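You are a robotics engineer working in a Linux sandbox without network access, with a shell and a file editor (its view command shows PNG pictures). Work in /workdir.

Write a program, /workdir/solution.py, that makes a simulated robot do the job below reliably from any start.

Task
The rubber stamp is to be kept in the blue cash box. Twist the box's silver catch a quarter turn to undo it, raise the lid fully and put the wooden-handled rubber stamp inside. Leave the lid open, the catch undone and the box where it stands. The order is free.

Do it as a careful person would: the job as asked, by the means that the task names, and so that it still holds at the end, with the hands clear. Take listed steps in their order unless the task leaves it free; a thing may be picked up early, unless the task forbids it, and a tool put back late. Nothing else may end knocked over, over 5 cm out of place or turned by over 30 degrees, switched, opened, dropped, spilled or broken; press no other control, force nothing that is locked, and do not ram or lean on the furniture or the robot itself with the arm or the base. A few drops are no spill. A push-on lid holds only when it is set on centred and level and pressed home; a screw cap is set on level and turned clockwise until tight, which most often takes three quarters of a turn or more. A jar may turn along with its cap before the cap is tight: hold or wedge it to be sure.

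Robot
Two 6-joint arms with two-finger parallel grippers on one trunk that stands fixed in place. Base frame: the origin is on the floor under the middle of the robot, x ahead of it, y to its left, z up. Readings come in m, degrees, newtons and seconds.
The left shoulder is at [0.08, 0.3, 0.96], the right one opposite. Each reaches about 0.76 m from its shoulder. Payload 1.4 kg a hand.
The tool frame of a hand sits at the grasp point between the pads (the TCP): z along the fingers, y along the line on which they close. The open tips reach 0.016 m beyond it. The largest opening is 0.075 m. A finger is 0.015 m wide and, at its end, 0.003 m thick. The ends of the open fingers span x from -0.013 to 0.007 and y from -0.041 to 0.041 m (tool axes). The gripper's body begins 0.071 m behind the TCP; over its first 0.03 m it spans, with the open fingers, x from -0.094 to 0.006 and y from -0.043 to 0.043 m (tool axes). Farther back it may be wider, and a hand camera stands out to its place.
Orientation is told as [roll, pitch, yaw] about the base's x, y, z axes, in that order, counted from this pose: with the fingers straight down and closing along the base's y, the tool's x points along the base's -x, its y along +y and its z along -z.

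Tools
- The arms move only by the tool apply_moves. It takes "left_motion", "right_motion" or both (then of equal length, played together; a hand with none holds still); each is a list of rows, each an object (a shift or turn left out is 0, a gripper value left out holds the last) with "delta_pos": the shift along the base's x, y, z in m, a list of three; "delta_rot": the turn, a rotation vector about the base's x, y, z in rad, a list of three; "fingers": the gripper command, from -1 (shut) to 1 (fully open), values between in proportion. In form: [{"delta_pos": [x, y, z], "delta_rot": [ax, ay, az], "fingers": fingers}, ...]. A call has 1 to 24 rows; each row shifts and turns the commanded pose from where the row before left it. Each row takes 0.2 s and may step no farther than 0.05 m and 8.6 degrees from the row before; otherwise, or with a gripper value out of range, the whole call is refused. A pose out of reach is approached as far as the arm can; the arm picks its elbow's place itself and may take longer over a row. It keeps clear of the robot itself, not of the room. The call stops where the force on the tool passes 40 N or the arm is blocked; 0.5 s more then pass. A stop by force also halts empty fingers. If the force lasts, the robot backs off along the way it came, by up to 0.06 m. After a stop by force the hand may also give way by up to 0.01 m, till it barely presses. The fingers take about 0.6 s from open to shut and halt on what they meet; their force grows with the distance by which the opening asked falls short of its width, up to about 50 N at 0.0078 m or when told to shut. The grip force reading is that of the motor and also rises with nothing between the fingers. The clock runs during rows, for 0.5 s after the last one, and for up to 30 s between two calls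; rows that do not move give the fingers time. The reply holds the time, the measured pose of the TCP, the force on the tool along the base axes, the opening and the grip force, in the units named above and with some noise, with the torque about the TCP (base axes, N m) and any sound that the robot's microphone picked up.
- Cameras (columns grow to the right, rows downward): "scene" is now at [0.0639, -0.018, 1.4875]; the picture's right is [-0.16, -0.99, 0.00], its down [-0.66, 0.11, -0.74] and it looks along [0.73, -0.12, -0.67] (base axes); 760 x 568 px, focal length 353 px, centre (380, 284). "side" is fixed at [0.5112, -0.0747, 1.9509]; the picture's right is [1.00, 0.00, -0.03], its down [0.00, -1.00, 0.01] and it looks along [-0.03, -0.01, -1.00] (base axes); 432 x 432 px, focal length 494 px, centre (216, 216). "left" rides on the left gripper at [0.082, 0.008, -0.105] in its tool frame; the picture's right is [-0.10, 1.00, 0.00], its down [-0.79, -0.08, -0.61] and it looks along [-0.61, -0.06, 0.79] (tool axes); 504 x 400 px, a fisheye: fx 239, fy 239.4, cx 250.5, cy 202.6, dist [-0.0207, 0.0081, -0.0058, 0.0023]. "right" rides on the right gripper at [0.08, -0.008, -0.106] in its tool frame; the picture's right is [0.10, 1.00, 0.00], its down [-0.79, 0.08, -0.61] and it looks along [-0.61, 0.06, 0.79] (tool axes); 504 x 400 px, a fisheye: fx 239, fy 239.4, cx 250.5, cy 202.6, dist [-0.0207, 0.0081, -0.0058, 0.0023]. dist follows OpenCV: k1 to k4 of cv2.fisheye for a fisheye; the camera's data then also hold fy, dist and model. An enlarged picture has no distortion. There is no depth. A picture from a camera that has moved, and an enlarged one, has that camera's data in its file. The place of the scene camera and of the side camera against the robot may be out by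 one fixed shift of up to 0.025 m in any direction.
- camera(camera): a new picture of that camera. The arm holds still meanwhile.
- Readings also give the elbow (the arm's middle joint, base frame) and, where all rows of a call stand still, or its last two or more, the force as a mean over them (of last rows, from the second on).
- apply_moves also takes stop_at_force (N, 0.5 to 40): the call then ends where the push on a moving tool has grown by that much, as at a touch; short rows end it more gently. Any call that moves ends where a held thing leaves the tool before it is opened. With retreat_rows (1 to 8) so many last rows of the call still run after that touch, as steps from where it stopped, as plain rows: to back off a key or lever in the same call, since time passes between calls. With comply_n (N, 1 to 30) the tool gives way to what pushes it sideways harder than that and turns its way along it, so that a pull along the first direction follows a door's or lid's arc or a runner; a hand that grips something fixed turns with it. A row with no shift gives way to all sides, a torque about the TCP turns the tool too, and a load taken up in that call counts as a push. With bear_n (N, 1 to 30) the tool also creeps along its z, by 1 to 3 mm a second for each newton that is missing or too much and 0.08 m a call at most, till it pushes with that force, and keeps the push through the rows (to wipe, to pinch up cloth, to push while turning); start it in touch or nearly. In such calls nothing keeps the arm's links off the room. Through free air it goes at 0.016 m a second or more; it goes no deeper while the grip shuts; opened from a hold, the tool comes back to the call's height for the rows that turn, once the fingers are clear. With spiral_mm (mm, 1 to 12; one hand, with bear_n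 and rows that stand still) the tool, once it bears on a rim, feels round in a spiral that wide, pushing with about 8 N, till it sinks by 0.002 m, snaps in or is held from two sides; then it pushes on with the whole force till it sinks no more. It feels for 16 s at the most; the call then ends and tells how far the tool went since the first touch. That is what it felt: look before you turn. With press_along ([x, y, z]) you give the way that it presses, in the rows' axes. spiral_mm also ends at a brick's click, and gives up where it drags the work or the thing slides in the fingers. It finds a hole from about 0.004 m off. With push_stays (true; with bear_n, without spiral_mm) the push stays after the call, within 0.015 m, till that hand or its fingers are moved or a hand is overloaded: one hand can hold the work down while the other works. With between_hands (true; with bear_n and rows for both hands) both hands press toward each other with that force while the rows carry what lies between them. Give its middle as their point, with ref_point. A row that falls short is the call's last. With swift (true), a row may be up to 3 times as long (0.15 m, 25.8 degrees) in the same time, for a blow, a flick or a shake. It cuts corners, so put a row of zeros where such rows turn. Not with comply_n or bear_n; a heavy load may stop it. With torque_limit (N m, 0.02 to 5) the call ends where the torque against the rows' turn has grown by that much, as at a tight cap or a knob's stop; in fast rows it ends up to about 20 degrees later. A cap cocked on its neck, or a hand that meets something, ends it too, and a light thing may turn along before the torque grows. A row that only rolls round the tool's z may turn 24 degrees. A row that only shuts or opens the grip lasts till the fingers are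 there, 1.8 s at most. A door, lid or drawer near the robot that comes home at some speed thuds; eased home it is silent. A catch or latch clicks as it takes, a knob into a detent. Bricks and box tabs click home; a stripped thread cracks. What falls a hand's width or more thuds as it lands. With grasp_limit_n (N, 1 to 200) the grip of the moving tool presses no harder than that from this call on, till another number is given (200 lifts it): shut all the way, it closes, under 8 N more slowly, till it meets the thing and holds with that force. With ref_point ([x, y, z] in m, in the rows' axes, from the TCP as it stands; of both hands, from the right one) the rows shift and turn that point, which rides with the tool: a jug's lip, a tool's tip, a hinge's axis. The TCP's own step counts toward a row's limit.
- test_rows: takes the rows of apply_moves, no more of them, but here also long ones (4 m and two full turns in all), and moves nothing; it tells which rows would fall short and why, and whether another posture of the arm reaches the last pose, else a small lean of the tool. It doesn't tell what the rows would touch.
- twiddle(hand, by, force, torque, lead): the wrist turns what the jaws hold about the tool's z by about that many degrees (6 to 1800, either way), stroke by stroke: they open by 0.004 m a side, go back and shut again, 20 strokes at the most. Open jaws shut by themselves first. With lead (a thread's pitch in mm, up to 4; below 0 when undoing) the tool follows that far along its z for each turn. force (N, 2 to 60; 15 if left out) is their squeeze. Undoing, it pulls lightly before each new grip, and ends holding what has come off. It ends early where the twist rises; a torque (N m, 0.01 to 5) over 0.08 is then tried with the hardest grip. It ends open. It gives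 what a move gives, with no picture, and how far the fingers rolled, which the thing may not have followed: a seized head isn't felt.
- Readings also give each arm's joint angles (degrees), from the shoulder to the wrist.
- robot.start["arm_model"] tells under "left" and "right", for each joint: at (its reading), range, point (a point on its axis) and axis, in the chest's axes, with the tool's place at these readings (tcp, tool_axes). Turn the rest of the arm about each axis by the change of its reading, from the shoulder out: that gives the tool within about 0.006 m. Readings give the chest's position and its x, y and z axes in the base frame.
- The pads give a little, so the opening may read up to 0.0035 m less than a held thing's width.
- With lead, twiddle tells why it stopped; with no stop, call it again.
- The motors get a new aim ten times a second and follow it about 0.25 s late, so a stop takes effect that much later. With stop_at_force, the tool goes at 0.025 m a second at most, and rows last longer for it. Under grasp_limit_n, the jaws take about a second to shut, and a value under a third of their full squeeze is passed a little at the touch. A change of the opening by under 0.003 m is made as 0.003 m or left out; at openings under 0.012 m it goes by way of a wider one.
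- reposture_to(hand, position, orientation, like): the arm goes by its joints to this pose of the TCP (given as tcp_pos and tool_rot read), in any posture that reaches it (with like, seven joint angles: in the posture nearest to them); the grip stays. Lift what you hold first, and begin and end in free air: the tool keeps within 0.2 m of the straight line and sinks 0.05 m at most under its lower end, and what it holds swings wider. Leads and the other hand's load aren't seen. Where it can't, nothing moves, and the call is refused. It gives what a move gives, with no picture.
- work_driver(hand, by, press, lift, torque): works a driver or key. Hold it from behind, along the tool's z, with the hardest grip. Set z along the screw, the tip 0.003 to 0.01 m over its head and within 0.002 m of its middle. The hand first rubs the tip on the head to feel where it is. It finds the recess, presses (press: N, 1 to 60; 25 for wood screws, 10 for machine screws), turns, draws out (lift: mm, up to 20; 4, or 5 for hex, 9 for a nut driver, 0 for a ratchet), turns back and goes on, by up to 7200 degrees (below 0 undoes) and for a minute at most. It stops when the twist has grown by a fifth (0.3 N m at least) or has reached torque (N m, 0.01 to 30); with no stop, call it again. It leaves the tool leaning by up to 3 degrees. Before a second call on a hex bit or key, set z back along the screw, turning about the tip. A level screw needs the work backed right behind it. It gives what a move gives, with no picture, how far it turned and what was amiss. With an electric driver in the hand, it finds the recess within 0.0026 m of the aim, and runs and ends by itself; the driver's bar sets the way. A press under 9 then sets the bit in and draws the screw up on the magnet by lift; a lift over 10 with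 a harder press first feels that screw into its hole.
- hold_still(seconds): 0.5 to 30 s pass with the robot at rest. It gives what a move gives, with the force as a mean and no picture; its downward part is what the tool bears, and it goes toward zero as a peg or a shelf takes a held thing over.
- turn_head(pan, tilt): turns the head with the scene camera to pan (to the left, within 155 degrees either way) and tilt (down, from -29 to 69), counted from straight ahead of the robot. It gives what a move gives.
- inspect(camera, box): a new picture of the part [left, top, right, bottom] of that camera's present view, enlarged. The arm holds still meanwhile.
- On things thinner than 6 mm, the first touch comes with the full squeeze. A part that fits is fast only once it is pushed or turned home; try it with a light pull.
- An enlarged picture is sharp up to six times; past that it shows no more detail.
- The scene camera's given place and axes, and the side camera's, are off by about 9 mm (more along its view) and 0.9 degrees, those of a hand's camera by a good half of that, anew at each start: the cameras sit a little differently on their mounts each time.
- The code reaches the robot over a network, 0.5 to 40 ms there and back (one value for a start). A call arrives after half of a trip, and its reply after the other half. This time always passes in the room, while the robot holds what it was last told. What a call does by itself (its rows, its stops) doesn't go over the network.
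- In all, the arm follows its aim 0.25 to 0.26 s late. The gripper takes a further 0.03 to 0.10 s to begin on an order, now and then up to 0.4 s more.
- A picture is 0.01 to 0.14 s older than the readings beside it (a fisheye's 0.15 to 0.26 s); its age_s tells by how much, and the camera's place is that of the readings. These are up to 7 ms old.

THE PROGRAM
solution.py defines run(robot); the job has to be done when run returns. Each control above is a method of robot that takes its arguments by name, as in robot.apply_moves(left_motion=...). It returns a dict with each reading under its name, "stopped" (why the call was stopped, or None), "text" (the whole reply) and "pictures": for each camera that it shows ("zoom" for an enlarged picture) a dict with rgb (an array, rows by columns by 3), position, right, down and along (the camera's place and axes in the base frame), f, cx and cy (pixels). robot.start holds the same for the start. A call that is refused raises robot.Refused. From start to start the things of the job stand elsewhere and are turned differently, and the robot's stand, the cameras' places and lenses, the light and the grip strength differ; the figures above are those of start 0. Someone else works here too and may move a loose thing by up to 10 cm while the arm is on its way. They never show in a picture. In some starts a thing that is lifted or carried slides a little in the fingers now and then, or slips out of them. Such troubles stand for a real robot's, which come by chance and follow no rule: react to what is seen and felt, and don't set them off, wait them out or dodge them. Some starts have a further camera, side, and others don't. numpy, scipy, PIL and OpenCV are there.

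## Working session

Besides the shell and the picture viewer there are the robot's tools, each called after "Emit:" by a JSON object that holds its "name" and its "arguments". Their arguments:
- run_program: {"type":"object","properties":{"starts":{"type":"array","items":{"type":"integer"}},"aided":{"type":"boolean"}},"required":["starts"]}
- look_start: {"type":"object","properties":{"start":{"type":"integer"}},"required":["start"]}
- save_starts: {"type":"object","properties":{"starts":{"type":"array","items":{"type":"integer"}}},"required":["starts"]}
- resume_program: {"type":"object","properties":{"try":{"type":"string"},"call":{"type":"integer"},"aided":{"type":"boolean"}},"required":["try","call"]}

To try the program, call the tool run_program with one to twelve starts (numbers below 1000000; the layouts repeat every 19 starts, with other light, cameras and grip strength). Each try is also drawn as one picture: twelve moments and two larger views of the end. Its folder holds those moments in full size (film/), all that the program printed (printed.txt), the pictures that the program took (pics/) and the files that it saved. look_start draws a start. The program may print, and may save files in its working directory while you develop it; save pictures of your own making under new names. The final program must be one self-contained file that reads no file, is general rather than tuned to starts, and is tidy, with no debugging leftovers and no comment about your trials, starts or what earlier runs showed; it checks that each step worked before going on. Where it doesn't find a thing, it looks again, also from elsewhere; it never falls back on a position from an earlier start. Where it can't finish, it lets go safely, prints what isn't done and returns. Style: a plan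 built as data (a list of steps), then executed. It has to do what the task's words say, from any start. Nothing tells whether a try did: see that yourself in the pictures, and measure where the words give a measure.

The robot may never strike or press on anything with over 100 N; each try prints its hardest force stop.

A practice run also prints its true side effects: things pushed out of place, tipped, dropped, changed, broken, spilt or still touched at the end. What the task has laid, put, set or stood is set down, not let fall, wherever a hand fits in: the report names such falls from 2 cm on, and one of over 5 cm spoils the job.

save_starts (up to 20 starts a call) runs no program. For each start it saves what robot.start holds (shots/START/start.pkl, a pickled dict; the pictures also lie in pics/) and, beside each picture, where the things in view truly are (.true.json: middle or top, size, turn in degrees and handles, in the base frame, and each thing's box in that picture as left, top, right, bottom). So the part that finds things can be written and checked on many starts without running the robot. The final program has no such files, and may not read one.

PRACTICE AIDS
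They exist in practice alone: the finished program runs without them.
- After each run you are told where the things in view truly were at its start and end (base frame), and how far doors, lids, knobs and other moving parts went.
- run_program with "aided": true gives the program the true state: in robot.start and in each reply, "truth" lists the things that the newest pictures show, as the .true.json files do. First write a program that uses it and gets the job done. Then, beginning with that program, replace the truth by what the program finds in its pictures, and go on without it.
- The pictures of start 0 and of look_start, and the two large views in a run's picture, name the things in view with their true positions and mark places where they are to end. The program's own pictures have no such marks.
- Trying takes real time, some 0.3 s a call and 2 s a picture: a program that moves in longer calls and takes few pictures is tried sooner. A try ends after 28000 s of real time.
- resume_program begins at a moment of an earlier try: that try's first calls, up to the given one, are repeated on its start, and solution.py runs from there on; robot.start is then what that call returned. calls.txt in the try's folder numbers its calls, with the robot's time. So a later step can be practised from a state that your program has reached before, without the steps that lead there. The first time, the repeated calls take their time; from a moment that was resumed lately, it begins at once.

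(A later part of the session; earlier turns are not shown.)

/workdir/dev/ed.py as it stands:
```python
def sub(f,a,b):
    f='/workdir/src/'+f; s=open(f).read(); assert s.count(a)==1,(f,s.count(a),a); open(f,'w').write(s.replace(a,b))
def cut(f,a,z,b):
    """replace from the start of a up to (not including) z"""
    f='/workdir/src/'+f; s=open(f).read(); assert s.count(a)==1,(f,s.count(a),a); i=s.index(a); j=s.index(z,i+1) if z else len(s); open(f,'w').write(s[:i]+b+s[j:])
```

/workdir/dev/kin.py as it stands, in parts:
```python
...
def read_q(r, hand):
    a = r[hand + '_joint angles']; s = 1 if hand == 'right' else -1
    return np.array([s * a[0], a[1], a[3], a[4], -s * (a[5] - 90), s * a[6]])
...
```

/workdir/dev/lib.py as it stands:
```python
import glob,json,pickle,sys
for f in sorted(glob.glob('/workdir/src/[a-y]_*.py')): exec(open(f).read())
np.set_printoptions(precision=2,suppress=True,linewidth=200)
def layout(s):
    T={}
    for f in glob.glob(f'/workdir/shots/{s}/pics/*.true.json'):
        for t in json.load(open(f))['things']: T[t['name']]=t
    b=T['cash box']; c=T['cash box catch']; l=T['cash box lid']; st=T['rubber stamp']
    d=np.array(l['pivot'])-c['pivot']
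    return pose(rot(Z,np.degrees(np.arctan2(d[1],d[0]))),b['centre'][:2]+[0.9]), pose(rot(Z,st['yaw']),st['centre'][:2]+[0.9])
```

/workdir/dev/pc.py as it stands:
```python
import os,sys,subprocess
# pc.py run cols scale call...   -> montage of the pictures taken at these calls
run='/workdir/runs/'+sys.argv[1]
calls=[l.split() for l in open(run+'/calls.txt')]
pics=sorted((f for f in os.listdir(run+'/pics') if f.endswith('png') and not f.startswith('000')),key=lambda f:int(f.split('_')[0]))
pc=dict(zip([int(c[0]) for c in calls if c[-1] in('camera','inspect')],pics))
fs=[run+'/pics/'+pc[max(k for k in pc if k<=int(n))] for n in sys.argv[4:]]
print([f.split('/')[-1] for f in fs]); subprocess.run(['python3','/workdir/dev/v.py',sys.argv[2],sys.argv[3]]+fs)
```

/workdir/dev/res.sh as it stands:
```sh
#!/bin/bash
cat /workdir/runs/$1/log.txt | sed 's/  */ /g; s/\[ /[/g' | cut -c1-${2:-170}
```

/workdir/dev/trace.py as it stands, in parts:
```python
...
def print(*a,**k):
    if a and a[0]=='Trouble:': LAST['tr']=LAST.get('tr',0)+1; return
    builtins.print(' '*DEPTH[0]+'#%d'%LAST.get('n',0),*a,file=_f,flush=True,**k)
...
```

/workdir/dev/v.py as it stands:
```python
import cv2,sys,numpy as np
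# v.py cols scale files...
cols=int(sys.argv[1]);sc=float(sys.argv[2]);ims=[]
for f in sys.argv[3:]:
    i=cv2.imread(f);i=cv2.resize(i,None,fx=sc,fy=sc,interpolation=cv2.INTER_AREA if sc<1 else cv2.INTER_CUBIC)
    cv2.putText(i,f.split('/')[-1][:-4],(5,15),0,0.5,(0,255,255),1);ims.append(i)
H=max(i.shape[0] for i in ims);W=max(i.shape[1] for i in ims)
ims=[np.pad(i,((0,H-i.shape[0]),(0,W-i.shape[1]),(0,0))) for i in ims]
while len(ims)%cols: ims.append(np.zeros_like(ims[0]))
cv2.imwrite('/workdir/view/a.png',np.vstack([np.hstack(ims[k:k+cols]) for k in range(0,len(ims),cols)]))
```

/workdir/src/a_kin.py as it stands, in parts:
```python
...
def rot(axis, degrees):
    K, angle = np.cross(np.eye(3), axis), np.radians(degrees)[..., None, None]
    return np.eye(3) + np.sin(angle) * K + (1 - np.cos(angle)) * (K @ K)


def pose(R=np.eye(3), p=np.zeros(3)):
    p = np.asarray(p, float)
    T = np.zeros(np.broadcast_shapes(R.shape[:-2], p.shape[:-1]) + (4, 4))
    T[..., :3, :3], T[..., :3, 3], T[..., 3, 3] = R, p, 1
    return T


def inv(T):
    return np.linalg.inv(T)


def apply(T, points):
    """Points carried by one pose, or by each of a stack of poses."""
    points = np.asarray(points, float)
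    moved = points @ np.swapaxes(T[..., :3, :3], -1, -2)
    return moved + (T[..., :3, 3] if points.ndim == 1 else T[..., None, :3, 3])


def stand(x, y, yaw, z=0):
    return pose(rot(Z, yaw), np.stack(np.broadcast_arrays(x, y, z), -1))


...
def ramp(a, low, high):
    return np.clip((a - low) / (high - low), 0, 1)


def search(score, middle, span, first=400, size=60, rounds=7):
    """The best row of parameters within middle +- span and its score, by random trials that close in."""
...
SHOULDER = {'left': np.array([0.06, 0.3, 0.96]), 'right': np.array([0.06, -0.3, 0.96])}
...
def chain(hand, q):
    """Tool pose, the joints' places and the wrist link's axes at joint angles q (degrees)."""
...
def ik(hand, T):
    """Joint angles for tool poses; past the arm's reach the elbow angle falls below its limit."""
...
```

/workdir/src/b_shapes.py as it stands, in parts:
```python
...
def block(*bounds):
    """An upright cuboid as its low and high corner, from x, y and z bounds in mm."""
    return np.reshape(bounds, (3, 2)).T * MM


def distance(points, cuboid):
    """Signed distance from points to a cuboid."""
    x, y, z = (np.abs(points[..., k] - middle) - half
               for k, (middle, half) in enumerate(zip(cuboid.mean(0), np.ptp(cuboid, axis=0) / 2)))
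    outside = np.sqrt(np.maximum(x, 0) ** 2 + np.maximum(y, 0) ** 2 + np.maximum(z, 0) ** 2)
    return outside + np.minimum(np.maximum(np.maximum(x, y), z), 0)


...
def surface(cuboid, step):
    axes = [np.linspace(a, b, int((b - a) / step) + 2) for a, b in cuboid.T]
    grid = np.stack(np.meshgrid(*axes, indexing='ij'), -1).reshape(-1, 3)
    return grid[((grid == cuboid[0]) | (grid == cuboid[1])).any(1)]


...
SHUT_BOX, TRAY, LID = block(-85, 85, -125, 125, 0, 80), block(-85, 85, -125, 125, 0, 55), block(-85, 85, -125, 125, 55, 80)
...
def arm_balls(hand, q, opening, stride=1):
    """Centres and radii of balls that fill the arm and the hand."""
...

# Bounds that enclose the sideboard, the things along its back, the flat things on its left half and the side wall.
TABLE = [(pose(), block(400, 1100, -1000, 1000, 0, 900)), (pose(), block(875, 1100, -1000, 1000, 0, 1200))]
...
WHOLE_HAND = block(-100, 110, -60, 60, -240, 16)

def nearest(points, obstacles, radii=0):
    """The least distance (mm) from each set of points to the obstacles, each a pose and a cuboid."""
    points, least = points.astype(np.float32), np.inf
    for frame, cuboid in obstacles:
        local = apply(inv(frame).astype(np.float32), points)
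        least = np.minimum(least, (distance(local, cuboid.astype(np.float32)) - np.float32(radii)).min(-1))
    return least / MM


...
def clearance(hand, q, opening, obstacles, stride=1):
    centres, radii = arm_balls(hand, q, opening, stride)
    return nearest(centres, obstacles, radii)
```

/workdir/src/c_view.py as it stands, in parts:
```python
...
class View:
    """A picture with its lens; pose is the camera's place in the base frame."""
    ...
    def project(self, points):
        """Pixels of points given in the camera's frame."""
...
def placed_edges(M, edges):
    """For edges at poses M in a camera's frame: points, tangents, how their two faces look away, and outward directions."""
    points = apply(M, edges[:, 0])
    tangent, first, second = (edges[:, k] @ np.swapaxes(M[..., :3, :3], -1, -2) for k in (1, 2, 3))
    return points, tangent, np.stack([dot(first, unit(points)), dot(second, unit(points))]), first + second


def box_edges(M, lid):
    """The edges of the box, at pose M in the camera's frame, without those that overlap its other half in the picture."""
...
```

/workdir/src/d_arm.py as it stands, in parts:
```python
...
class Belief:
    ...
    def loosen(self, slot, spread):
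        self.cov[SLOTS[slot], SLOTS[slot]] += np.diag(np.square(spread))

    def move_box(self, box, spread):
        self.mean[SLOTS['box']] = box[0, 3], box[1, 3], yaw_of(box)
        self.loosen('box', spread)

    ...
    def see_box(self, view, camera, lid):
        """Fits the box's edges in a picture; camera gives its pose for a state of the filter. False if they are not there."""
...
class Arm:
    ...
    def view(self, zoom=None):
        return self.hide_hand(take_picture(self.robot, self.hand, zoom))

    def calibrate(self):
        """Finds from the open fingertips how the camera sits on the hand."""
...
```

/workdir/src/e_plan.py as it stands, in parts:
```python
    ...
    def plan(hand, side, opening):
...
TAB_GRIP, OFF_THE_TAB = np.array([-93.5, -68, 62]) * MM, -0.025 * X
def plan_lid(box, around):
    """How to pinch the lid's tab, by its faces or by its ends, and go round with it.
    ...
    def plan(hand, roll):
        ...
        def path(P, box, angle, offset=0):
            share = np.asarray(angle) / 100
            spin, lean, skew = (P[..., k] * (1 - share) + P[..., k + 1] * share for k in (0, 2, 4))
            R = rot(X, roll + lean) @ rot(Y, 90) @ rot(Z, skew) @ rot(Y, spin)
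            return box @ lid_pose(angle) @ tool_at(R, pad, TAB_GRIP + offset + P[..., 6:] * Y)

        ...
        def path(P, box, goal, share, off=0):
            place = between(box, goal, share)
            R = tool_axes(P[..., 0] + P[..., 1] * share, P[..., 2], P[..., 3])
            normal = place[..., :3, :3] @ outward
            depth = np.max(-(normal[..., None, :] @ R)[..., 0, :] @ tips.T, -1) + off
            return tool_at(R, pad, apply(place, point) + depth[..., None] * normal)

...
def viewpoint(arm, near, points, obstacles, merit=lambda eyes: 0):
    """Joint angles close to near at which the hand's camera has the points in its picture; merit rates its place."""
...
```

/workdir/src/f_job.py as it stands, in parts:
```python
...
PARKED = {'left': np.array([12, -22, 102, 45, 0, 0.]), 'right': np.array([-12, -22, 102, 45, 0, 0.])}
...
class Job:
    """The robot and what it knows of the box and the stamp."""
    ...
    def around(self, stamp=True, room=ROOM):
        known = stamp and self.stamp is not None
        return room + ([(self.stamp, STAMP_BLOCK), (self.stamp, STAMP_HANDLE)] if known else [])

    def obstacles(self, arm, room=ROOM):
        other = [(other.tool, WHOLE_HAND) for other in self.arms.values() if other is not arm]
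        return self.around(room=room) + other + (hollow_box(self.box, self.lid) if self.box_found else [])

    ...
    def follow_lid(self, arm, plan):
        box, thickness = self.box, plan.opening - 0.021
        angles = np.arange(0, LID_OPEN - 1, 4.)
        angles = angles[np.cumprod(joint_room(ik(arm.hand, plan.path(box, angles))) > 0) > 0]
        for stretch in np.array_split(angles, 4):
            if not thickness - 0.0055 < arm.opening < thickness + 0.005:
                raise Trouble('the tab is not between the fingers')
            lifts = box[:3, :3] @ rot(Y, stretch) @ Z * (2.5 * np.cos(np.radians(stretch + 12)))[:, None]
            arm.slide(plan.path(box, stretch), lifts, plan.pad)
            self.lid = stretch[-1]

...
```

View /workdir/view/a.png

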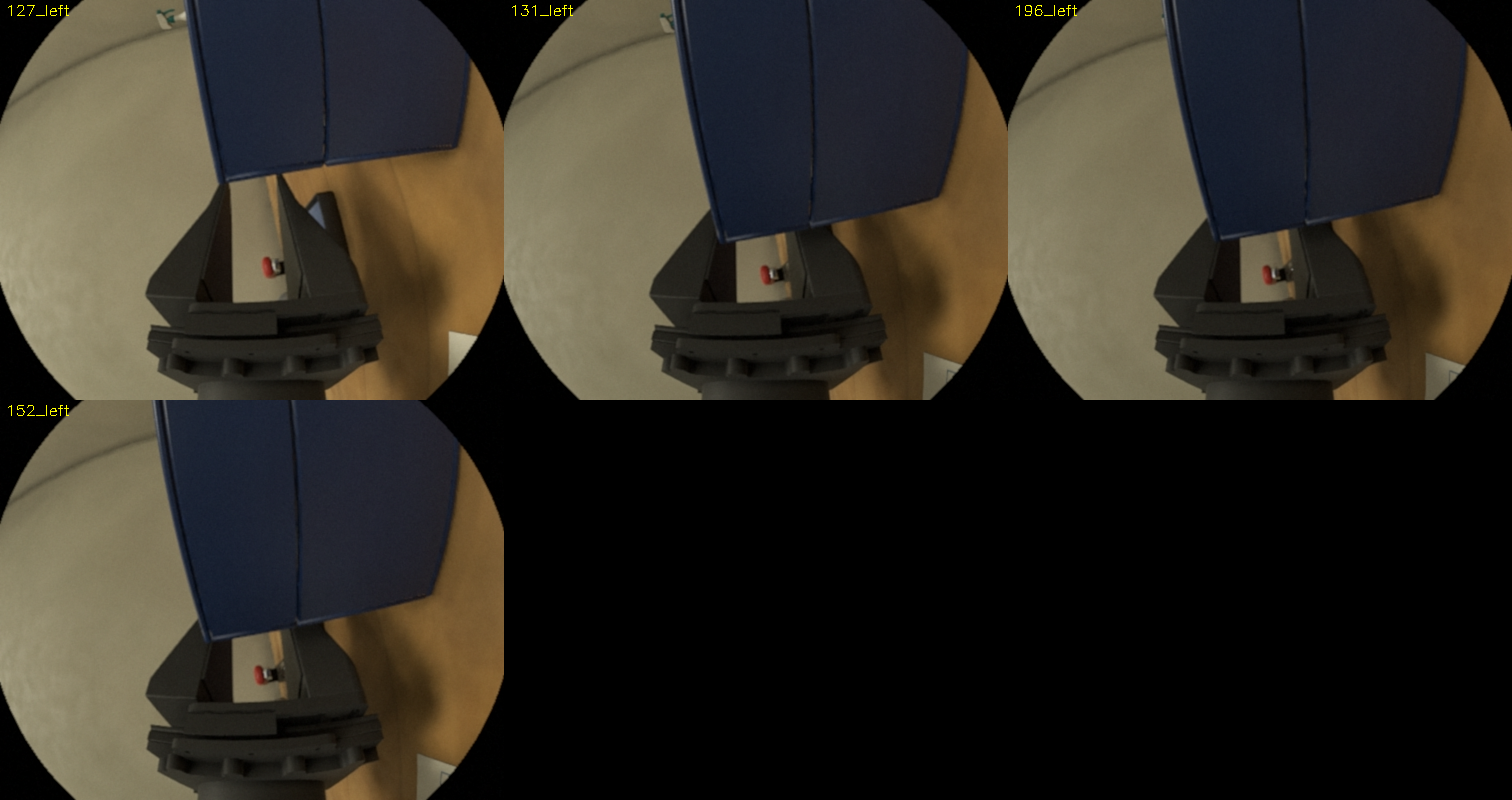

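```bash
cd /workdir/dev; cat > b2.py <<'E'
from lib import *
import re,collections
D=pickle.load(open('../runs/021_start38/probe.pkl','rb'))
for t in [t for h,q,t in D if 'body' in t][4:7]: print(t[:200])
ok=[];bad=[];oth=[]
for h,qs,t in D:
    m=re.findall(r'row (\d+): the arm would meet (the \w+)',t)
    sg=np.array([1,1,1,1,1,1]) if h=='left' else np.array([-1,1,1,1,-1,-1])
    n=int(re.search(r'short: rows? (\d+)',t).group(1))-1 if m else len(qs)
    ok+=list(qs[:n]*sg)
    if m: (bad if m[0][1]=='the robot' else oth).append(qs[n]*sg)
ok,bad,oth=map(np.array,(ok,bad,oth)); pickle.dump((ok,bad,oth),open('/tmp/body.pkl','wb'))
print(len(ok),len(bad),len(oth))
co,r=arm_balls('left',ok,0.075,9); cb,_=arm_balls('left',bad,0.075,9)
near=nearest(co,[(pose(),block(-200,260,-450,450,0,1000))],r)<0; co=co[near]; print(near.sum())
def gap(c,P): return nearest(c,[(pose(),block(-200,P[0],-P[1],P[1],0,P[2]))],r)
def score(Ps):
    return np.array([-(np.sum(ramp(-gap(co,P),-2,10))+np.sum(ramp(gap(cb,P),-2,10))) for P in Ps])
P,s=search(score,[200,380,930],[80,100,60],150,32,8); print(P,s)
print(np.sort(gap(cb,P)).round(0)); print(np.sort(gap(co,P))[:40].round(0))
print(bad[np.argsort(-gap(cb,P))[:14]].round(0))
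E
OMP_NUM_THREADS=1 timeout 300 python3 b2.py
```

```text
left hand would fall short: row 20, 21, 22, 23, 24 (row 20: the arm would meet the robot's body; short by 0.044 m and 7.0 degrees; no clear posture reaches the last pose from here; it does with the to
left hand would fall short: row 21, 22, 23, 24 (row 21: the arm would meet the robot's body; short by 0.013 m and 1.0 degrees; no clear posture reaches the last pose from here)
left hand would fall short: row 15, 16, 17, 18, 19, 20, 21, 22, 23, 24 (row 15: the arm would meet the robot's body; short by 0.016 m and 3.0 degrees; no clear posture reaches the last pose from here)
7448 109 65
1438
[156.01 346.36 870.  ] -72.63147786533645
[-137. -102. -102.  -92.  -83.  -78.  -76.  -68.  -52.  -40.  -38.  -38.  -36.  -36.  -35.  -34.  -34.  -34.  -33.  -33.  -30.  -29.  -28.  -26.  -26.  -23.  -22.  -22.  -22.  -21.  -19.  -19.  -19.
  -19.  -18.  -18.  -18.  -17.  -16.  -16.  -15.  -15.  -14.  -13.  -13.  -13.  -13.  -11.  -10.  -10.  -10.  -10.  -10.  -10.   -9.   -9.   -8.   -8.   -8.   -7.   -7.   -7.   -7.   -6.   -5.   -5.
   -5.   -5.   -4.   -4.   -3.   -3.   -3.   -2.   -2.   -2.   -2.   -2.   -1.   -0.   -0.    0.    1.    1.    1.    1.    2.    2.    2.    2.    3.    5.    7.    7.    8.    9.   12.   13.   14.
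   15.   15.   19.   20.   22.   24.  290.  290.  292.  293.]
[-101.  -89.  -82.  -76.  -72.  -70.  -68.  -64.  -62.  -57.  -56.  -53.  -50.  -47.  -47.  -46.  -45.  -45.  -42.  -35.  -32.  -32.  -28.  -23.  -22.  -22.  -21.  -21.  -20.  -20.  -19.  -16.  -16.
  -16.  -16.  -15.  -13.  -12.  -12.  -11.]
[[ -79.   -4.   74.  -38.    2.    4.]
 [ -82.   -8.   81.  -20.   -8.  -72.]
 [ -91.  -10.   68.   -5.   66.  -92.]
 [ -72.   11.   32.   34.  -67.  109.]
 [ -70.   48.   86.   33.    5.   56.]
 [ -39.    1.  146.   72.   32.   61.]
 [ -53.   43.  123.  -17.  -54.   73.]
 [ -68.   62.   83.   13.  -19.   61.]
 [ -79.   66.   43.   49.   20.   58.]
 [   9.   38.  147.   15.   38. -106.]
 [ -65.   51.   87.   10.  -39.   51.]
 [ -66.   45.  121.  -57.  -26.   32.]
 [ -81.   40.  112.  -43.   29.   39.]
 [  -6.   45.  152.    6.   46.   84.]]
```

```bash
cd /workdir/dev; cat > b3.py <<'E'
from lib import *
ok,bad,oth=pickle.load(open('/tmp/body.pkl','rb'))
co,r=arm_balls('left',ok,0.075,5); cb,_=arm_balls('left',bad,0.075,5)
near=nearest(co,[(pose(),block(-200,260,-450,450,0,1000))],r)<0; co=co[near]; ok=ok[near]
k=bad[:,1]>12; print(bad[~k].round(0)); cb=cb[k]; bad=bad[k]
def gap(c,P): return nearest(c,[(pose(),block(-200,P[0],-P[1],P[1],P[3],P[2]))],r)
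def score(Ps):
    return np.array([-(np.sum(ramp(-gap(co,P),-2,10))+np.sum(ramp(gap(cb,P),-2,10))) for P in Ps])
P,s=search(score,[170,380,890,820],[60,70,50,70],150,32,9); print(P,s)
print(np.sort(gap(cb,P)).round(0)[::3]); print(np.sort(gap(co,P))[:40].round(0))
i=np.argsort(-gap(cb,P))[:12]
for j in i:
    d=distance(cb[j],block(-200,P[0],-P[1],P[1],P[3],P[2]))-r; m=np.argmin(d); print(bad[j].round(0),'%.0f'%(d[m]*1e3),len(r)-m,cb[j][m])
E
OMP_NUM_THREADS=1 timeout 300 python3 b3.py
```

```text
[[  8. -12. 143.  72.  18. -63.]
 [-71.  10. 137.  10.  18. -56.]
 [-39.   1. 146.  72.  32.  61.]
 [-79.  -4.  74. -38.   2.   4.]
 [-91. -10.  68.  -5.  66. -92.]
 [-82.  -8.  81. -20.  -8. -72.]
 [-67.  11. 137.  46.  46. -39.]
 [-40.   9. 127.  55.  -6. -69.]
 [-72.  11.  32.  34. -67. 109.]
 [-57.  11. 131.  31. -16.  76.]]
[161.82 396.57 851.74 791.9 ] -12.971826236470278
[-35. -28. -25. -22. -21. -19. -18. -17. -16. -15. -14. -13. -12. -12. -11.  -9.  -8.  -7.  -7.  -6.  -6.  -5.  -4.  -3.  -3.  -2.  -2.  -1.  -0.   1.   2.   4.   9.]
[-18.  -7.  -3.  -3.  -3.  -3.  -3.  -2.  -1.  -0.  -0.   0.   0.   0.   1.   2.   2.   2.   2.   2.   2.   2.   2.   2.   3.   3.   3.   4.   4.   4.   5.   5.   5.   5.   5.   6.   6.   6.   6.
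   6.]
[-52.  90.  87.  26. -53.  20.] 47 9 [0.24 0.07 0.92]
[-82.  37. 104. -41.  33. -44.] 20 17 [ 0.1  -0.23  0.9 ]
[-81.  40. 112. -43.  29.  39.] 9 45 [ 0.17 -0.2   0.85]
[-81.  53.  72.   5.  18.  43.] 6 45 [ 0.16 -0.26  0.86]
[-26.  65. 125.  65.  59. -10.] 5 51 [0.17 0.34 0.81]
[-73.  80.  55. -38.  62.  64.] 4 4 [ 0.2  -0.17  0.87]
[-78.  57.  69.  44.  30.   8.] 3 43 [ 0.16 -0.2   0.82]
[-72.  31. 104.  42.  27. -14.] 2 45 [ 0.16 -0.05  0.85]
[-65.  51.  87.  10. -39.  51.] 2 57 [ 0.16 -0.19  0.83]
[-62.  16. 113.  45. -30.  -7.] 1 125 [0.15 0.01 0.85]
[-68.  62.  83.  13. -19.  61.] 1 41 [ 0.15 -0.19  0.79]
[   9.   38.  147.   15.   38. -106.] 1 89 [0.16 0.39 0.79]
```

```bash
cd /workdir/dev; cat mock.py | head -40; python3 - <<'E'
import json,glob
from lib import *
import re
for f in sorted(glob.glob('/workdir/runs/020_start38/pics/*left.json'))[-1:]: print(f)
print(open('/workdir/runs/020_start38/printed.txt').read()[:300])
E
ls ../runs/020_start38/pics | tail -20 | tr '\n' ' '
```

```text
"""Kinematic stand-in for dry runs: perfect tracking, start pictures only."""
import sys,pickle,json,glob,runpy,os,numpy as np
sys.path.insert(0,'/workdir/dev')
from kin import *
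class Mock:
    class Refused(Exception): pass
    def __init__(s,n):
        s.start=pickle.load(open(f'/workdir/shots/{n}/start.pkl','rb'));T={}
        for f in glob.glob(f'/workdir/shots/{n}/pics/*.true.json'):
            for t in json.load(open(f))['things']: T[t['name']]=t
        s.start['truth']=list(T.values());s.r=dict(s.start);s.n=0
    def apply_moves(s,**k):
        s.n+=1;s.r=dict(s.r)
        for h in BASE:
            T=read_pose(s.r,h);rows=k.get(h+'_motion',[]);assert len(rows)<=24
            for row in rows:
                assert np.linalg.norm(row.get('delta_pos',[0]))<0.05 and np.linalg.norm(row.get('delta_rot',[0]))<0.15; s.rows=getattr(s,'rows',0)+1
                T=pose(Rot.from_rotvec(row.get('delta_rot',[0,0,0])).as_matrix()@T[:3,:3],T[:3,3]+row.get('delta_pos',[0,0,0]))
                if 'fingers' in row: s.r[h+'_opening']=(row['fingers']+1)*0.0375
            s.r[h+'_tcp_pos']=T[:3,3].tolist();s.r[h+'_tool_rot']=Rot.from_matrix(T[:3,:3]@DOWN).as_euler('xyz',degrees=True).tolist()
            q=ik(h,T[:3,:3],T[:3,3])[0];g=1 if h=='right' else -1
            s.r[h+'_joint angles']=[g*q[0],q[1],0,q[2],q[3],90-g*q[4],g*q[5]]
        return s.r
    def reposture_to(s,**k): return s.r
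    def turn_head(s,**k): return s.r
    def hold_still(s,**k): return s.r
    def camera(s,camera): s.n+=1;return s.r
    def inspect(s,camera,box): s.n+=1;return dict(s.r,pictures={'zoom':s.start['pictures'][camera]})
if __name__=='__main__':
    os.chdir('/tmp')
    for n in sys.argv[1:]:
        m=Mock(int(n));runpy.run_path('/workdir/solution.py')['run'](m);print('mock ok',n,m.n,'calls',m.rows,'rows')
/workdir/runs/020_start38/pics/017_left.json

028_right.json 028_right.png 029_zoom.json 029_zoom.png 032_right.json 032_right.png 036_right.json 036_right.png 049_right.json 049_right.png 050_zoom.json 050_zoom.png 061_zoom.json 061_zoom.png 070_zoom.json 070_zoom.png 079_zoom.json 079_zoom.png 088_zoom.json 088_zoom.png 
```

```bash
cd /workdir/dev; cat > b4.py <<'E'
from lib import *
class R: start=pickle.load(open('/workdir/shots/0/start.pkl','rb'))
job=Job(R); B,S=layout(0); job.belief.move_box(B,np.zeros(3)); job.box_found=True; job.stamp=S
for a in job.arms.values(): a.read_q=PARKED[a.hand]
p=plan_lid(B,job.around()); arm=job.arms[p.hand]; arm.opening=p.opening
near=ik(arm.hand,p.path(B,0,OFF_THE_TAB))
v=viewpoint(arm,near,apply(B,surface(SHUT_BOX,0.09)),job.obstacles(arm)); print(near.round(),v.round())
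slab=[(pose(),block(-200,162,-400,400,790,852))]
for q in (near,v): print(clearance('left',q,p.opening,slab),np.array(chain('left',q)[1]).ravel())
ok,bad,oth=pickle.load(open('/tmp/body.pkl','rb'))
for name,Q in (('ok',ok),('bad',bad)):
    k=(Q[:,1]>76)&(clearance('left',Q,.075,slab,5)>15); print(name,k.sum()); Q=Q[k]; print(Q[np.argsort(-Q[:,1])][:12,:3].round().tolist())
E
OMP_NUM_THREADS=1 timeout 300 python3 b4.py
```

```text
[-59.  73.  54. -51.  64.  94.] [-76.  95.  64. -61.  83.  41.]
115.74273070510021 [ 0.07  0.28  0.96  0.2   0.07  1.04  0.32 -0.13  0.93  0.35 -0.2   0.95]
-60.734014958143234 [ 0.06  0.28  0.96  0.13  0.03  0.94  0.16 -0.11  0.73  0.18 -0.18  0.72]
ok 208
[[-42.0, 100.0, 45.0], [-46.0, 98.0, 33.0], [3.0, 98.0, 106.0], [-55.0, 98.0, 30.0], [-50.0, 97.0, 31.0], [-55.0, 97.0, 42.0], [-10.0, 97.0, 75.0], [-40.0, 96.0, 58.0], [-65.0, 96.0, 28.0], [-46.0, 96.0, 35.0], [-40.0, 95.0, 48.0], [1.0, 94.0, 104.0]]
bad 1
[[-52.0, 90.0, 87.0]]
```

```bash
cd /workdir; python3 - <<'E'
import sys; sys.path.insert(0,'dev')
from ed import *
cut('b_shapes.py',"# Bounds that enclose the sideboard","def nearest(",'''# Bounds that enclose the robot's trunk and neck, the sideboard and the things along its back;
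# for the room, also the flat things on the sideboard's left half and the side wall.
TABLE = [(pose(), block(*bounds)) for bounds in ((-300, 175, -410, 410, 0, 865), (-100, 100, -80, 80, 0, 1600),
                                                 (400, 1100, -1000, 1000, 0, 900), (875, 1100, -1000, 1000, 0, 1200))]
ROOM = TABLE + [(pose(), block(640, 900, 70, 520, 0, 917)), (pose(), block(-500, 1100, -1000, -610, 0, 2000))]


def arm_bounds(hand, q):
    """Cuboids that enclose an arm and its hand."""
    tool, joints, _ = chain(hand, q)
    plane = pose(rot(Z, q[0]), SHOULDER[hand])
    joints = apply(inv(plane), joints)
    return [(tool, block(-100, 110, -60, 60, -240, 16)), (plane, np.array([joints.min(0) - 0.06, joints.max(0) + 0.06]))]


''')
sub('f_job.py',"other = [(other.tool, WHOLE_HAND) for other in self.arms.values() if other is not arm]",
"other = [part for other in self.arms.values() if other is not arm for part in arm_bounds(other.hand, other.q)]")
sub('f_job.py',"if not thickness - 0.0055 < arm.opening < thickness + 0.005:","if not thickness - 0.0055 < arm.opening < plan.opening - 0.006:")
E
cd dev; cat > b5.py <<'E'
from lib import *
ok,bad,oth=pickle.load(open('/tmp/body.pkl','rb'))
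obs=TABLE[:2]+arm_bounds('right',PARKED['right'])
print(np.sort(clearance('left',bad,.075,obs))[-8:],np.sort(clearance('left',oth,.075,obs))[-8:],np.mean(clearance('left',ok,.075,obs,5)<0))
E
python3 b5.py; python3 b4.py | head -3; cd ..; ./dev/res.sh 020_start42 125 | grep -v "see_box . True" | grep -v press | cut -c1-125| tail -n +8
```

```text
[-15.01 -14.43 -13.42 -13.   -12.54 -12.49 -12.32  15.09] [-31.13 -26.56 -25.48 -23.02 -19.52 -18.87 -18.13 -13.65] 0.12593984962406016
[-59.  73.  54. -51.  64.  94.] [-53.  23.  91.  -4.  65.  55.]
115.74273070510021 [ 0.07  0.28  0.96  0.2   0.07  1.04  0.32 -0.13  0.93  0.35 -0.2   0.95]
274.9519372338308 [ 0.07  0.28  0.96  0.13  0.2   1.2   0.28  0.    1.16  0.33 -0.05  1.13]
#21 clear_the_way T[c0 l-0 box [0.706, 0.102] -129 st [0.591, -0.117, 0.939] t0] 11s
 #21 nearest_place 20 
 #37 both [-80.6 -66.5 35.5] [105.8 20.6 35.0] [0.706, 0.102] -129.0
 #39 both [-71.9 -69.4 38.4] [110.5 9.7 29.5] [0.704, 0.102] -111.0
 #40 both [-77.8 -71.3 38.0] [115.0 17.0 29.8] [0.704, 0.102] -111.0
 #41 both [-99.8 -74.0 34.8] [141.7 17.0 26.4] [0.704, 0.102] -111.0
 #44 spot_box True [713.6 72.7] -113.2 lid 0 
 #44 swivel T[c0 l-0 box [0.704, 0.102] -111 st [0.591, -0.117, 0.939] t0] 69s
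 #48 see_catch 5.0 T[c0 l-0 box [0.704, 0.102] -111 st [0.591, -0.117, 0.939] t0] 
 #54 creep off [4.4 8.8 8.9] q3 39
 #55 see_box l False 0.00 tip [-119.1 18.0 99.5] moved [0.0 0.0 0.0]
 #59 creep off [5.1 7.2 14.5] q3 40
 #62 STOPPED stopped in row 2 (left hand): the arm was blocked (hand on something o
#63 undo_catch ! stopped in row 2 (left hand): the arm was blocked (hand on something outside); the commanded pose is now the
 #66 spot_box True [713.3 67.1] -113.1 lid 0 
 #70 see_catch 5.0 T[c0 l-0 box [0.703, 0.098] -111 st [0.591, -0.117, 0.939] t0] 
 #72 see_box l False 0.41 tip [-136.5 11.8 139.2] moved [0.0 0.0 0.0]
 #76 creep off [0.2 -0.6 3.3] q3 41
 #92 see_catch 100.0 T[c90 l-0 box [0.703, 0.098] -111 st [0.591, -0.117, 0.939] t0] 
#92 undo_catch T[c90 l-0 box [0.703, 0.098] -111 st [0.591, -0.117, 0.939] t0] 42s
 #108 both [-66.1 -62.8 34.1] [117.6 -73.7 31.3] [0.703, 0.098] -111.0
 #110 both [-64.6 -45.1 34.8] [44.9 -128.2 57.9] [0.709, 0.101] -115.0
 #111 both [-95.2 -47.1 34.9] [77.0 -101.4 38.2] [0.709, 0.101] -115.0
 #112 both [-122.1 -37.2 37.1] [107.2 -112.7 28.8] [0.709, 0.101] -115.0
 #115 spot_box True [722.3 65.8] -116.9 lid 0 
 #115 swivel T[c90 l-0 box [0.709, 0.101] -115 st [0.591, -0.117, 0.939] t0] 50s
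 #132 both [-67.3 -63.2 34.9] [115.3 -71.7 33.1] [0.709, 0.101] -115.0
 #134 both [-64.3 -44.6 34.7] [42.6 -131.9 56.5] [0.709, 0.099] -114.0
 #135 both [-94.2 -49.4 33.9] [75.7 -103.4 35.2] [0.709, 0.099] -114.0
 #136 both [-123.2 -37.6 36.3] [105.0 -113.7 29.3] [0.709, 0.099] -114.0
 #140 spot_box True [721.3 62.1] -117.0 lid 0 
 #140 swivel T[c90 l-0 box [0.709, 0.099] -114 st [0.591, -0.117, 0.939] t0] 47s
 #157 both [-66.8 -63.5 35.4] [116.3 -73.5 33.2] [0.709, 0.099] -114.0
 #158 both [-64.6 -46.6 34.0] [42.7 -132.8 57.1] [0.71, 0.098] -115.0
 #159 both [-97.4 -48.9 36.2] [77.9 -103.1 34.6] [0.71, 0.098] -115.0
 #160 both [-124.1 -40.8 36.1] [106.6 -113.5 26.9] [0.71, 0.098] -115.0
 #163 spot_box True [722.8 60.3] -117.6 lid 0 
 #163 swivel T[c90 l-0 box [0.71, 0.098] -115 st [0.591, -0.117, 0.939] t0] 48s
 #177 grip 7.8
 #181 follow_lid T[c90 l100 box [0.709, 0.093] -113 st [0.591, -0.117, 0.939] t0] 27s
 #185 spot_box True [719.8 54.8] -115.4 lid 105 
#185 raise_lid T[c90 l105 box [0.709, 0.093] -113 st [0.591, -0.117, 0.939] t0] 206s
 #195 see_box r False 0.65 tip [118.2 -94.0 42.2] moved [0.0 0.0 0.0]
 #201 both [-64.8 -64.0 36.8] [116.1 -74.5 32.5] [0.709, 0.093] -113.0
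 #203 both [-68.7 -50.5 36.4] [107.9 -79.2 35.5] [0.712, 0.116] -124.0
 #204 both [-73.6 -53.5 36.8] [111.0 -74.9 34.4] [0.712, 0.117] -125.0
 #205 both [-98.5 -50.3 37.0] [136.5 -85.7 31.5] [0.712, 0.117] -125.0
 #208 spot_box True [724.0 77.9] -126.7 lid 105 
#208 swivel T[c90 l105 box [0.712, 0.117] -125 st [0.591, -0.117, 0.939] t0] 51s
 #225 both [-69.6 -56.2 34.3] [107.3 -71.2 32.7] [0.712, 0.117] -125.0
 #226 both [-66.3 -52.3 34.4] [105.9 -83.4 34.6] [0.712, 0.116] -125.0
 #227 both [-72.8 -54.9 35.5] [108.6 -79.6 32.4] [0.712, 0.116] -125.0
 #228 both [-99.0 -52.4 38.8] [137.2 -84.7 30.5] [0.712, 0.116] -125.0
 #232 spot_box True [723.9 77.9] -127.1 lid 105 
#232 swivel T[c90 l105 box [0.712, 0.116] -125 st [0.591, -0.117, 0.939] t0] 61s
 #248 both [-68.8 -56.5 35.3] [108.6 -69.1 36.2] [0.713, 0.117] -125.0
 #249 both [-67.2 -53.7 34.5] [105.4 -82.8 36.8] [0.712, 0.116] -125.0
 #250 both [-73.6 -56.3 34.5] [108.8 -80.0 31.6] [0.712, 0.116] -125.0
 #251 both [-97.8 -54.0 36.0] [137.7 -85.6 29.3] [0.712, 0.116] -125.0
 #255 spot_box True [724.7 77.8] -127.8 lid 105 
#255 swivel T[c90 l105 box [0.712, 0.116] -125 st [0.591, -0.117, 0.939] t0] 46s
 #271 both [-68.4 -59.1 34.4] [110.6 -69.0 38.0] [0.714, 0.118] -126.0
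 #272 both [-66.3 -57.5 35.0] [107.7 -81.0 38.4] [0.714, 0.117] -126.0
 #273 both [-71.8 -58.5 34.7] [110.9 -79.2 33.3] [0.714, 0.117] -126.0
 #274 both [-95.3 -57.1 35.9] [139.2 -86.8 30.1] [0.714, 0.117] -126.0
 #278 spot_box True [725.8 77.3] -128.6 lid 105 
#278 swivel T[c90 l105 box [0.714, 0.117] -126 st [0.591, -0.117, 0.939] t0] 48s
 #282 see_stamp 0.66 [584.9 -145.4 963.0] err [-4.2 0.7 -0.4 5.3 1.7 -2.0] 
 #286 see_stamp 0.72 [584.4 -146.5 962.9] err [-4.2 0.7 -0.4 5.3 1.7 -2.0] 
 #292 grip 30.4
 #294 check_grip 0.66 knob [-2.8 0.6 2.0] up 1.00 op 30.4 
 #294 pick_stamp right score 14.0 lean [40.0 0.0] op 30.4 T[c90 l105 box [0.714, 0.117] -126 st [0.561, -0.124, 0.978] t1] 18
 #297 check_grip 0.76 knob [-3.6 -0.2 1.8] up 1.00 op 30.2 
 #304 see_stamp 0.79 [521.9 -29.3 963.4] err [-4.2 1.0 -0.0 5.5 1.5 -2.1] 
 #304 relay_stamp T[c90 l105 box [0.714, 0.117] -126 st [0.53, 0.006, 0.939] t0] 35s
#304 put_stamp_inside T[c90 l105 box [0.714, 0.117] -126 st [0.53, 0.006, 0.939] t0] 36s
 #311 see_stamp 0.59 [521.6 -17.7 963.4] err [-3.6 -1.6 2.6 -5.7 1.5 -0.2] 
 #314 creep off [-0.7 1.4 -3.5] q3 91
 #315 see_stamp 0.78 [526.9 -17.8 963.4] err [-3.6 -1.6 2.6 -5.7 1.5 -0.2] 
 #317 creep off [-1.3 0.3 -3.9] q3 88
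 #321 grip 30.4
 #323 check_grip 0.52 knob [-9.4 -0.5 6.7] up 1.00 op 30.4 
 #323 pick_stamp left score 13.6 lean [35.0 -0.2] op 30.4 T[c90 l105 box [0.714, 0.117] -126 st [0.501, 0.015, 0.981] t0] 25s
 #328 creep off [-2.2 -0.0 -6.1] q3 36
 #329 check_grip 0.56 knob [-11.2 -0.2 11.6] up 0.99 op 30.2 
 #332 creep off [0.2 1.4 -2.6] q3 56
 #337 see_stamp 0.83 [665.6 87.2 966.0] err [-3.8 -1.5 2.5 -6.1 1.5 0.2] 
#337 put_stamp_inside T[c90 l105 box [0.714, 0.117] -126 st [0.658, 0.131, 0.943] t0] 69s
 #339 spot_box True [726.0 77.0] -128.7 lid 105 
#339 Done: the catch is undone, the lid is up and the stamp is in the box.
#339 END T[c90 l105 box [0.714, 0.117] -126 st [0.658, 0.131, 0.943] t0] 717s cpu 58s
```

```bash
cd /workdir; ./dev/res.sh 020_start42 125 | head -42 | cut -c1-125; for s in 38 40 43 46 47; do ./dev/res.sh 020_start$s 125 | grep -m2 -E "measure_box|spot_box"; done
```

```text
 #14 tell_front 11.3 yaw -130 
 #14 spot_box True [707.8 84.8] -130.1 lid 0 
 #16 see_box l True 0.75 tip [-9.6 -433.3 241.4] moved [2.8 -8.1 21.0]
 #16 tell_front 9.5 yaw -130 
 #18 see_box r True 0.90 tip [507.1 5.7 215.7] moved [15.7 9.4 -19.5]
 #18 tell_front 23.7 yaw -130 
#19 measure_box [713.7 82.7] -130.3 
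#21 find_stamp [591.3 -134.7 963.0] up 1.0 
 #21 nearest_place 20 
#21 clear_the_way T[c0 l-0 box [0.706, 0.102] -129 st [0.591, -0.117, 0.939] t0] 11s
 #21 nearest_place 20 
 #24 see_box l True 0.94 tip [-17.5 -134.7 199.1] moved [14.8 20.3 -20.0]
 #26 see_box l True 0.81 tip [-120.6 -97.3 57.6] moved [1.5 -1.0 12.0]
 #29 see_box r True 0.96 tip [84.2 -127.4 133.1] moved [0.2 20.3 6.7]
 #31 see_box r True 1.00 tip [117.2 1.4 41.2] moved [-3.0 0.4 3.9]
 #37 both [-80.6 -66.5 35.5] [105.8 20.6 35.0] [0.706, 0.102] -129.0
 #39 both [-71.9 -69.4 38.4] [110.5 9.7 29.5] [0.704, 0.102] -111.0
 #40 both [-77.8 -71.3 38.0] [115.0 17.0 29.8] [0.704, 0.102] -111.0
 #41 both [-99.8 -74.0 34.8] [141.7 17.0 26.4] [0.704, 0.102] -111.0
 #44 spot_box True [713.6 72.7] -113.2 lid 0 
 #44 swivel T[c0 l-0 box [0.704, 0.102] -111 st [0.591, -0.117, 0.939] t0] 69s
 #47 see_box l True 0.95 tip [-229.7 -155.6 119.2] moved [2.0 1.1 -9.5]
 #48 see_catch 5.0 T[c0 l-0 box [0.704, 0.102] -111 st [0.591, -0.117, 0.939] t0] 
 #50 see_box l True 0.95 tip [-137.1 9.4 171.9] moved [0.7 -1.7 29.8]
 #54 creep off [4.4 8.8 8.9] q3 39
 #55 see_box l False 0.00 tip [-119.1 18.0 99.5] moved [0.0 0.0 0.0]
 #59 creep off [5.1 7.2 14.5] q3 40
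 #60 press [-110.0 -0.9 42.2] off [-9.7 3.9 17.8] c0 l-0 [0.704, 0.101]
 #61 press [-110.0 -0.9 42.2] off [-9.6 5.1 15.6] c0 l-0 [0.704, 0.101]
 #62 STOPPED stopped in row 2 (left hand): the arm was blocked (hand on something o
#63 undo_catch ! stopped in row 2 (left hand): the arm was blocked (hand on something outside); the commanded pose is now the
 #66 spot_box True [713.3 67.1] -113.1 lid 0 
 #69 see_box l True 0.96 tip [-221.6 -158.0 108.8] moved [1.0 -1.6 -18.3]
 #70 see_catch 5.0 T[c0 l-0 box [0.703, 0.098] -111 st [0.591, -0.117, 0.939] t0] 
 #72 see_box l False 0.41 tip [-136.5 11.8 139.2] moved [0.0 0.0 0.0]
 #76 creep off [0.2 -0.6 3.3] q3 41
 #77 see_box l True 1.00 tip [-106.0 18.8 82.2] moved [1.7 1.4 -11.6]
 #82 press [-110.0 -0.9 42.2] off [0.6 -0.0 1.3] c4 l-0 [0.703, 0.098]
 #83 press [-110.0 -0.9 42.2] off [1.7 0.7 -0.7] c7 l-0 [0.703, 0.098]
 #84 press [-110.0 2.1 42.2] off [2.5 2.4 -0.7] c22 l-0 [0.703, 0.098]
 #85 press [-110.0 6.1 42.2] off [0.9 4.8 -3.0] c50 l-0 [0.703, 0.098]
 #86 press [-110.0 10.1 42.2] off [0.3 4.8 -10.7] c90 l-0 [0.703, 0.098]
 #14 spot_box True [586.9 0.7] 40.2 lid 0 
#20 measure_box [581.2 -12.8] 39.8 9s
 #14 spot_box True [591.1 68.9] 174.2 lid 0 
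#20 measure_box [593.9 60.8] 174.1 8s
 #14 spot_box True [549.1 -23.1] -7.7 lid 0 
#20 measure_box [548.5 -33.8] -8.0 
 #14 spot_box True [545.3 -60.8] -88.2 lid 0 
#20 measure_box [558.9 -48.7] -88.8 9s
 #14 spot_box True [586.2 -77.5] -161.6 lid 0 
#20 measure_box [589.8 -65.0] -160.9 
```

```bash
cd /workdir; python3 dev/pc.py 020_start42 3 1 16 24 47 50 55 72
```

```text
['018_left.png', '028_left.png', '058_left.png', '061_left.png', '067_left.png', '088_left.png']
```

View /workdir/view/a.png

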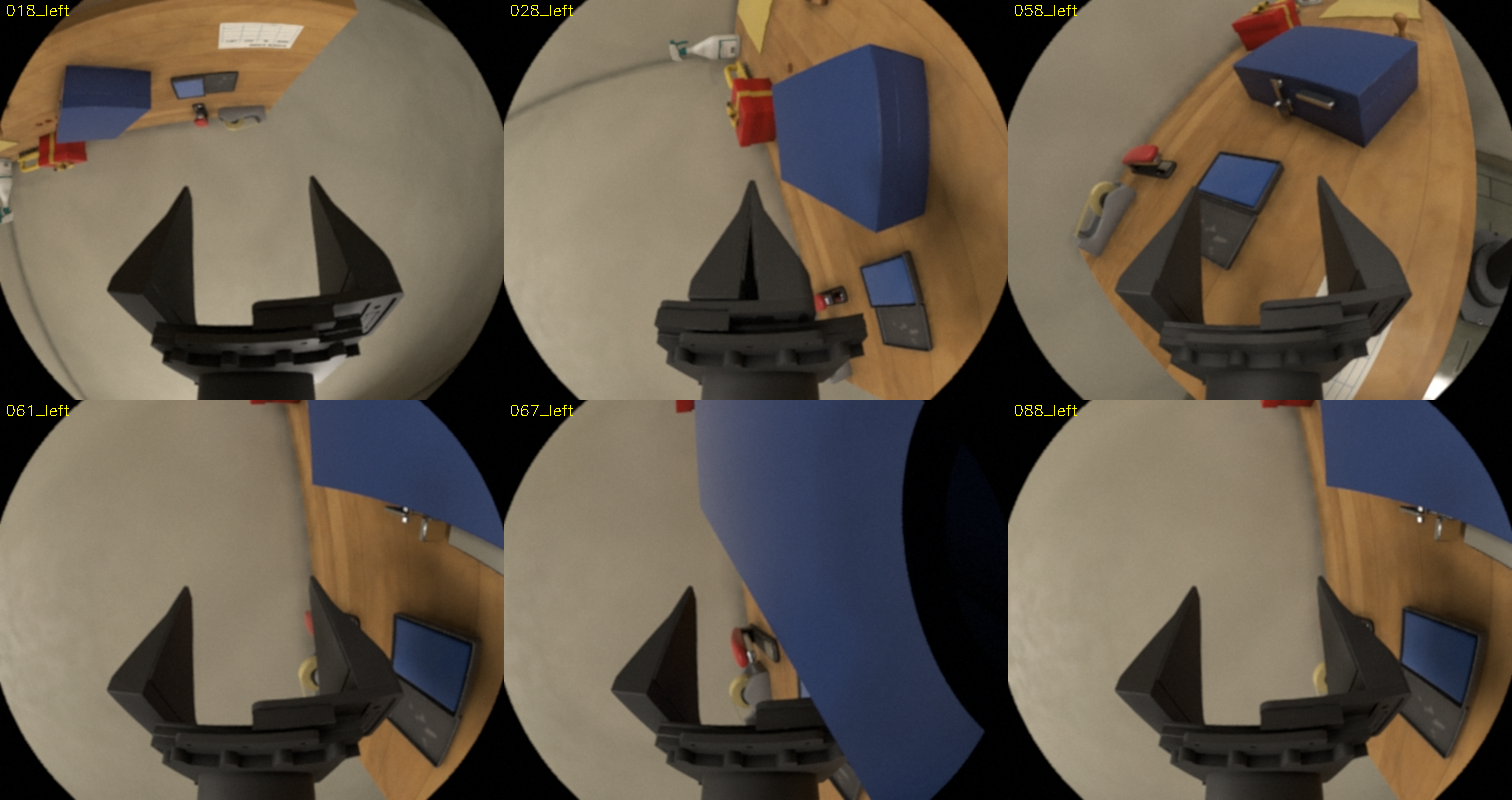

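```bash
cd /workdir/dev; cat pc.py; cat > rp.py <<'E'
from lib import *
def load(run,name):
    d=json.load(open(f'/workdir/runs/{run}/pics/{name}.json')); d['rgb']=cv2.imread(f'/workdir/runs/{run}/pics/{name}.png')[...,::-1]
    return d
def overlay(im,view,M,lid,col):
    E=box_edges(M,lid); p,t,f,o=placed_edges(M,E); k=(f.min(0)<0)&(p[:,2]>0.01)
    for q,out in zip(view.project(p[k]),f.max(0)[k]>-.02): cv2.circle(im,tuple(np.clip(q,-999,999).round().astype(int).tolist()),1 if out else 0,col,-1)
E
cat > r1.py <<'E'
from rp import *
run='020_start42'
class R: start=pickle.load(open('/workdir/shots/4/start.pkl','rb'))
import os; print(sorted(os.listdir(f'/workdir/runs/{run}/pics'))[:24:2]); print(json.load(open(f'/workdir/runs/{run}/pics/061_left.json')))
E
python3 r1.py
```

```text
import os,sys,subprocess
# pc.py run cols scale call...   -> montage of the pictures taken at these calls
run='/workdir/runs/'+sys.argv[1]
calls=[l.split() for l in open(run+'/calls.txt')]
pics=sorted((f for f in os.listdir(run+'/pics') if f.endswith('png') and not f.startswith('000')),key=lambda f:int(f.split('_')[0]))
pc=dict(zip([int(c[0]) for c in calls if c[-1] in('camera','inspect')],pics))
fs=[run+'/pics/'+pc[max(k for k in pc if k<=int(n))] for n in sys.argv[4:]]
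print([f.split('/')[-1] for f in fs]); subprocess.run(['python3','/workdir/dev/v.py',sys.argv[2],sys.argv[3]]+fs)
['000_left.json', '000_right.json', '000_scene.json', '000_side.json', '004_zoom.json', '008_zoom.json', '014_scene.json', '015_zoom.json', '016_zoom.json', '018_left.json', '020_right.json', '022_zoom.json']
{'position': [0.6372, 0.2182, 1.0605], 'right': [-0.2564, 0.0992, -0.9615], 'down': [-0.1251, 0.9829, 0.1348], 'along': [0.9585, 0.1549, -0.2396], 'f': 239.0, 'cx': 250.5, 'cy': 202.6, 'fy': 239.4, 'dist': [-0.0207, 0.0081, -0.0058, 0.0023], 'model': 'fisheye', 'age_s': 0.203}
```

```bash
cd /workdir/dev; cat >> rp.py <<'E'
class Fake:
    def __init__(s,run,n): s.run=run; s.start=dict(pickle.load(open(f'/workdir/shots/{n%19}/start.pkl','rb'))); s.pic=None
    def camera(s,camera): return {'pictures':{camera:s.pic}}
    def inspect(s,camera,box): return {'pictures':{'zoom':s.pic}}
def setup(run,n):
    r=Fake(run,n); job=Job(r)
    for h,z in (('left','004_zoom'),('right','008_zoom')):
        a=job.arms[h]; a.nominal=a.eye; a.lens=View(load(run,'000_'+h)); r.pic=load(run,z); a.calibrate(); assert a.calibrated
    return r,job
def show(r,arm,name,opening):
    r.pic=load(r.run,name); T=View(r.pic).pose@arm.nominal; arm.read_q=ik(arm.hand,T); arm.opening=opening
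E
cat > r1.py <<'E'
from rp import *
r,job=setup('020_start42',42); arm=job.arms['left']; b=job.belief
ims=[]
for name,op,box in (('018_left',.075,(.706,.102,-129)),('028_left',0,(.706,.102,-129)),('058_left',.075,(.704,.102,-111)),('061_left',.075,(.704,.102,-111)),('088_left',.075,(.703,.098,-111))):
    b.move_box(stand(*box,.9),np.zeros(3)); show(r,arm,name,op); b.loosen('left',np.full(6,.5)); v=arm.view()
    im=r.pic['rgb'].copy(); overlay(im,v,inv(arm.camera(b.mean))@job.box,0,(255,0,0)); t0=arm.tool
    m,c=b.mean.copy(),b.cov.copy()
    ok=b.see_box(v,arm.camera,0) and b.see_box(v,arm.camera,0); overlay(im,v,inv(arm.camera(b.mean))@job.box,0,(0,255,0)); ims.append(im)
    print(name,ok,arm.read_q.round(),arm.error,(arm.tool-t0)[:3,3]*1e3)
    if name=='061_left': b.mean,b.cov=m,c
ims.append(0*im); cv2.imwrite('/workdir/view/a.png',np.vstack([np.hstack(ims[:3]),np.hstack(ims[3:])])[...,::-1])
E
python3 r1.py
```

```text
018_left True [ 11. -22. 102.  45.   1.  -0.] [ 0.77 -4.5  -0.12  0.97  0.5   1.68] [-18.11   3.4   21.22]
028_left True [  9.  51.  38.  44. -64. -60.] [-0.03 -2.31  1.88 -0.07  1.32  1.73] [  7.66  -5.59 -30.7 ]
058_left True [  25.   61.   43.   44.  -70. -110.] [ 0.09 -3.77  4.19 -0.12  1.86  4.3 ] [-5.28 -1.2  -0.79]
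061_left False [  5.  73.  17.  18. -34. -87.] [ 0.09 -3.77  4.19 -0.12  1.86  4.3 ] [0. 0. 0.]
088_left False [  5.  74.  18.  19. -34. -86.] [ 0.09 -3.77  4.19 -0.12  1.86  4.3 ] [0. 0. 0.]
```

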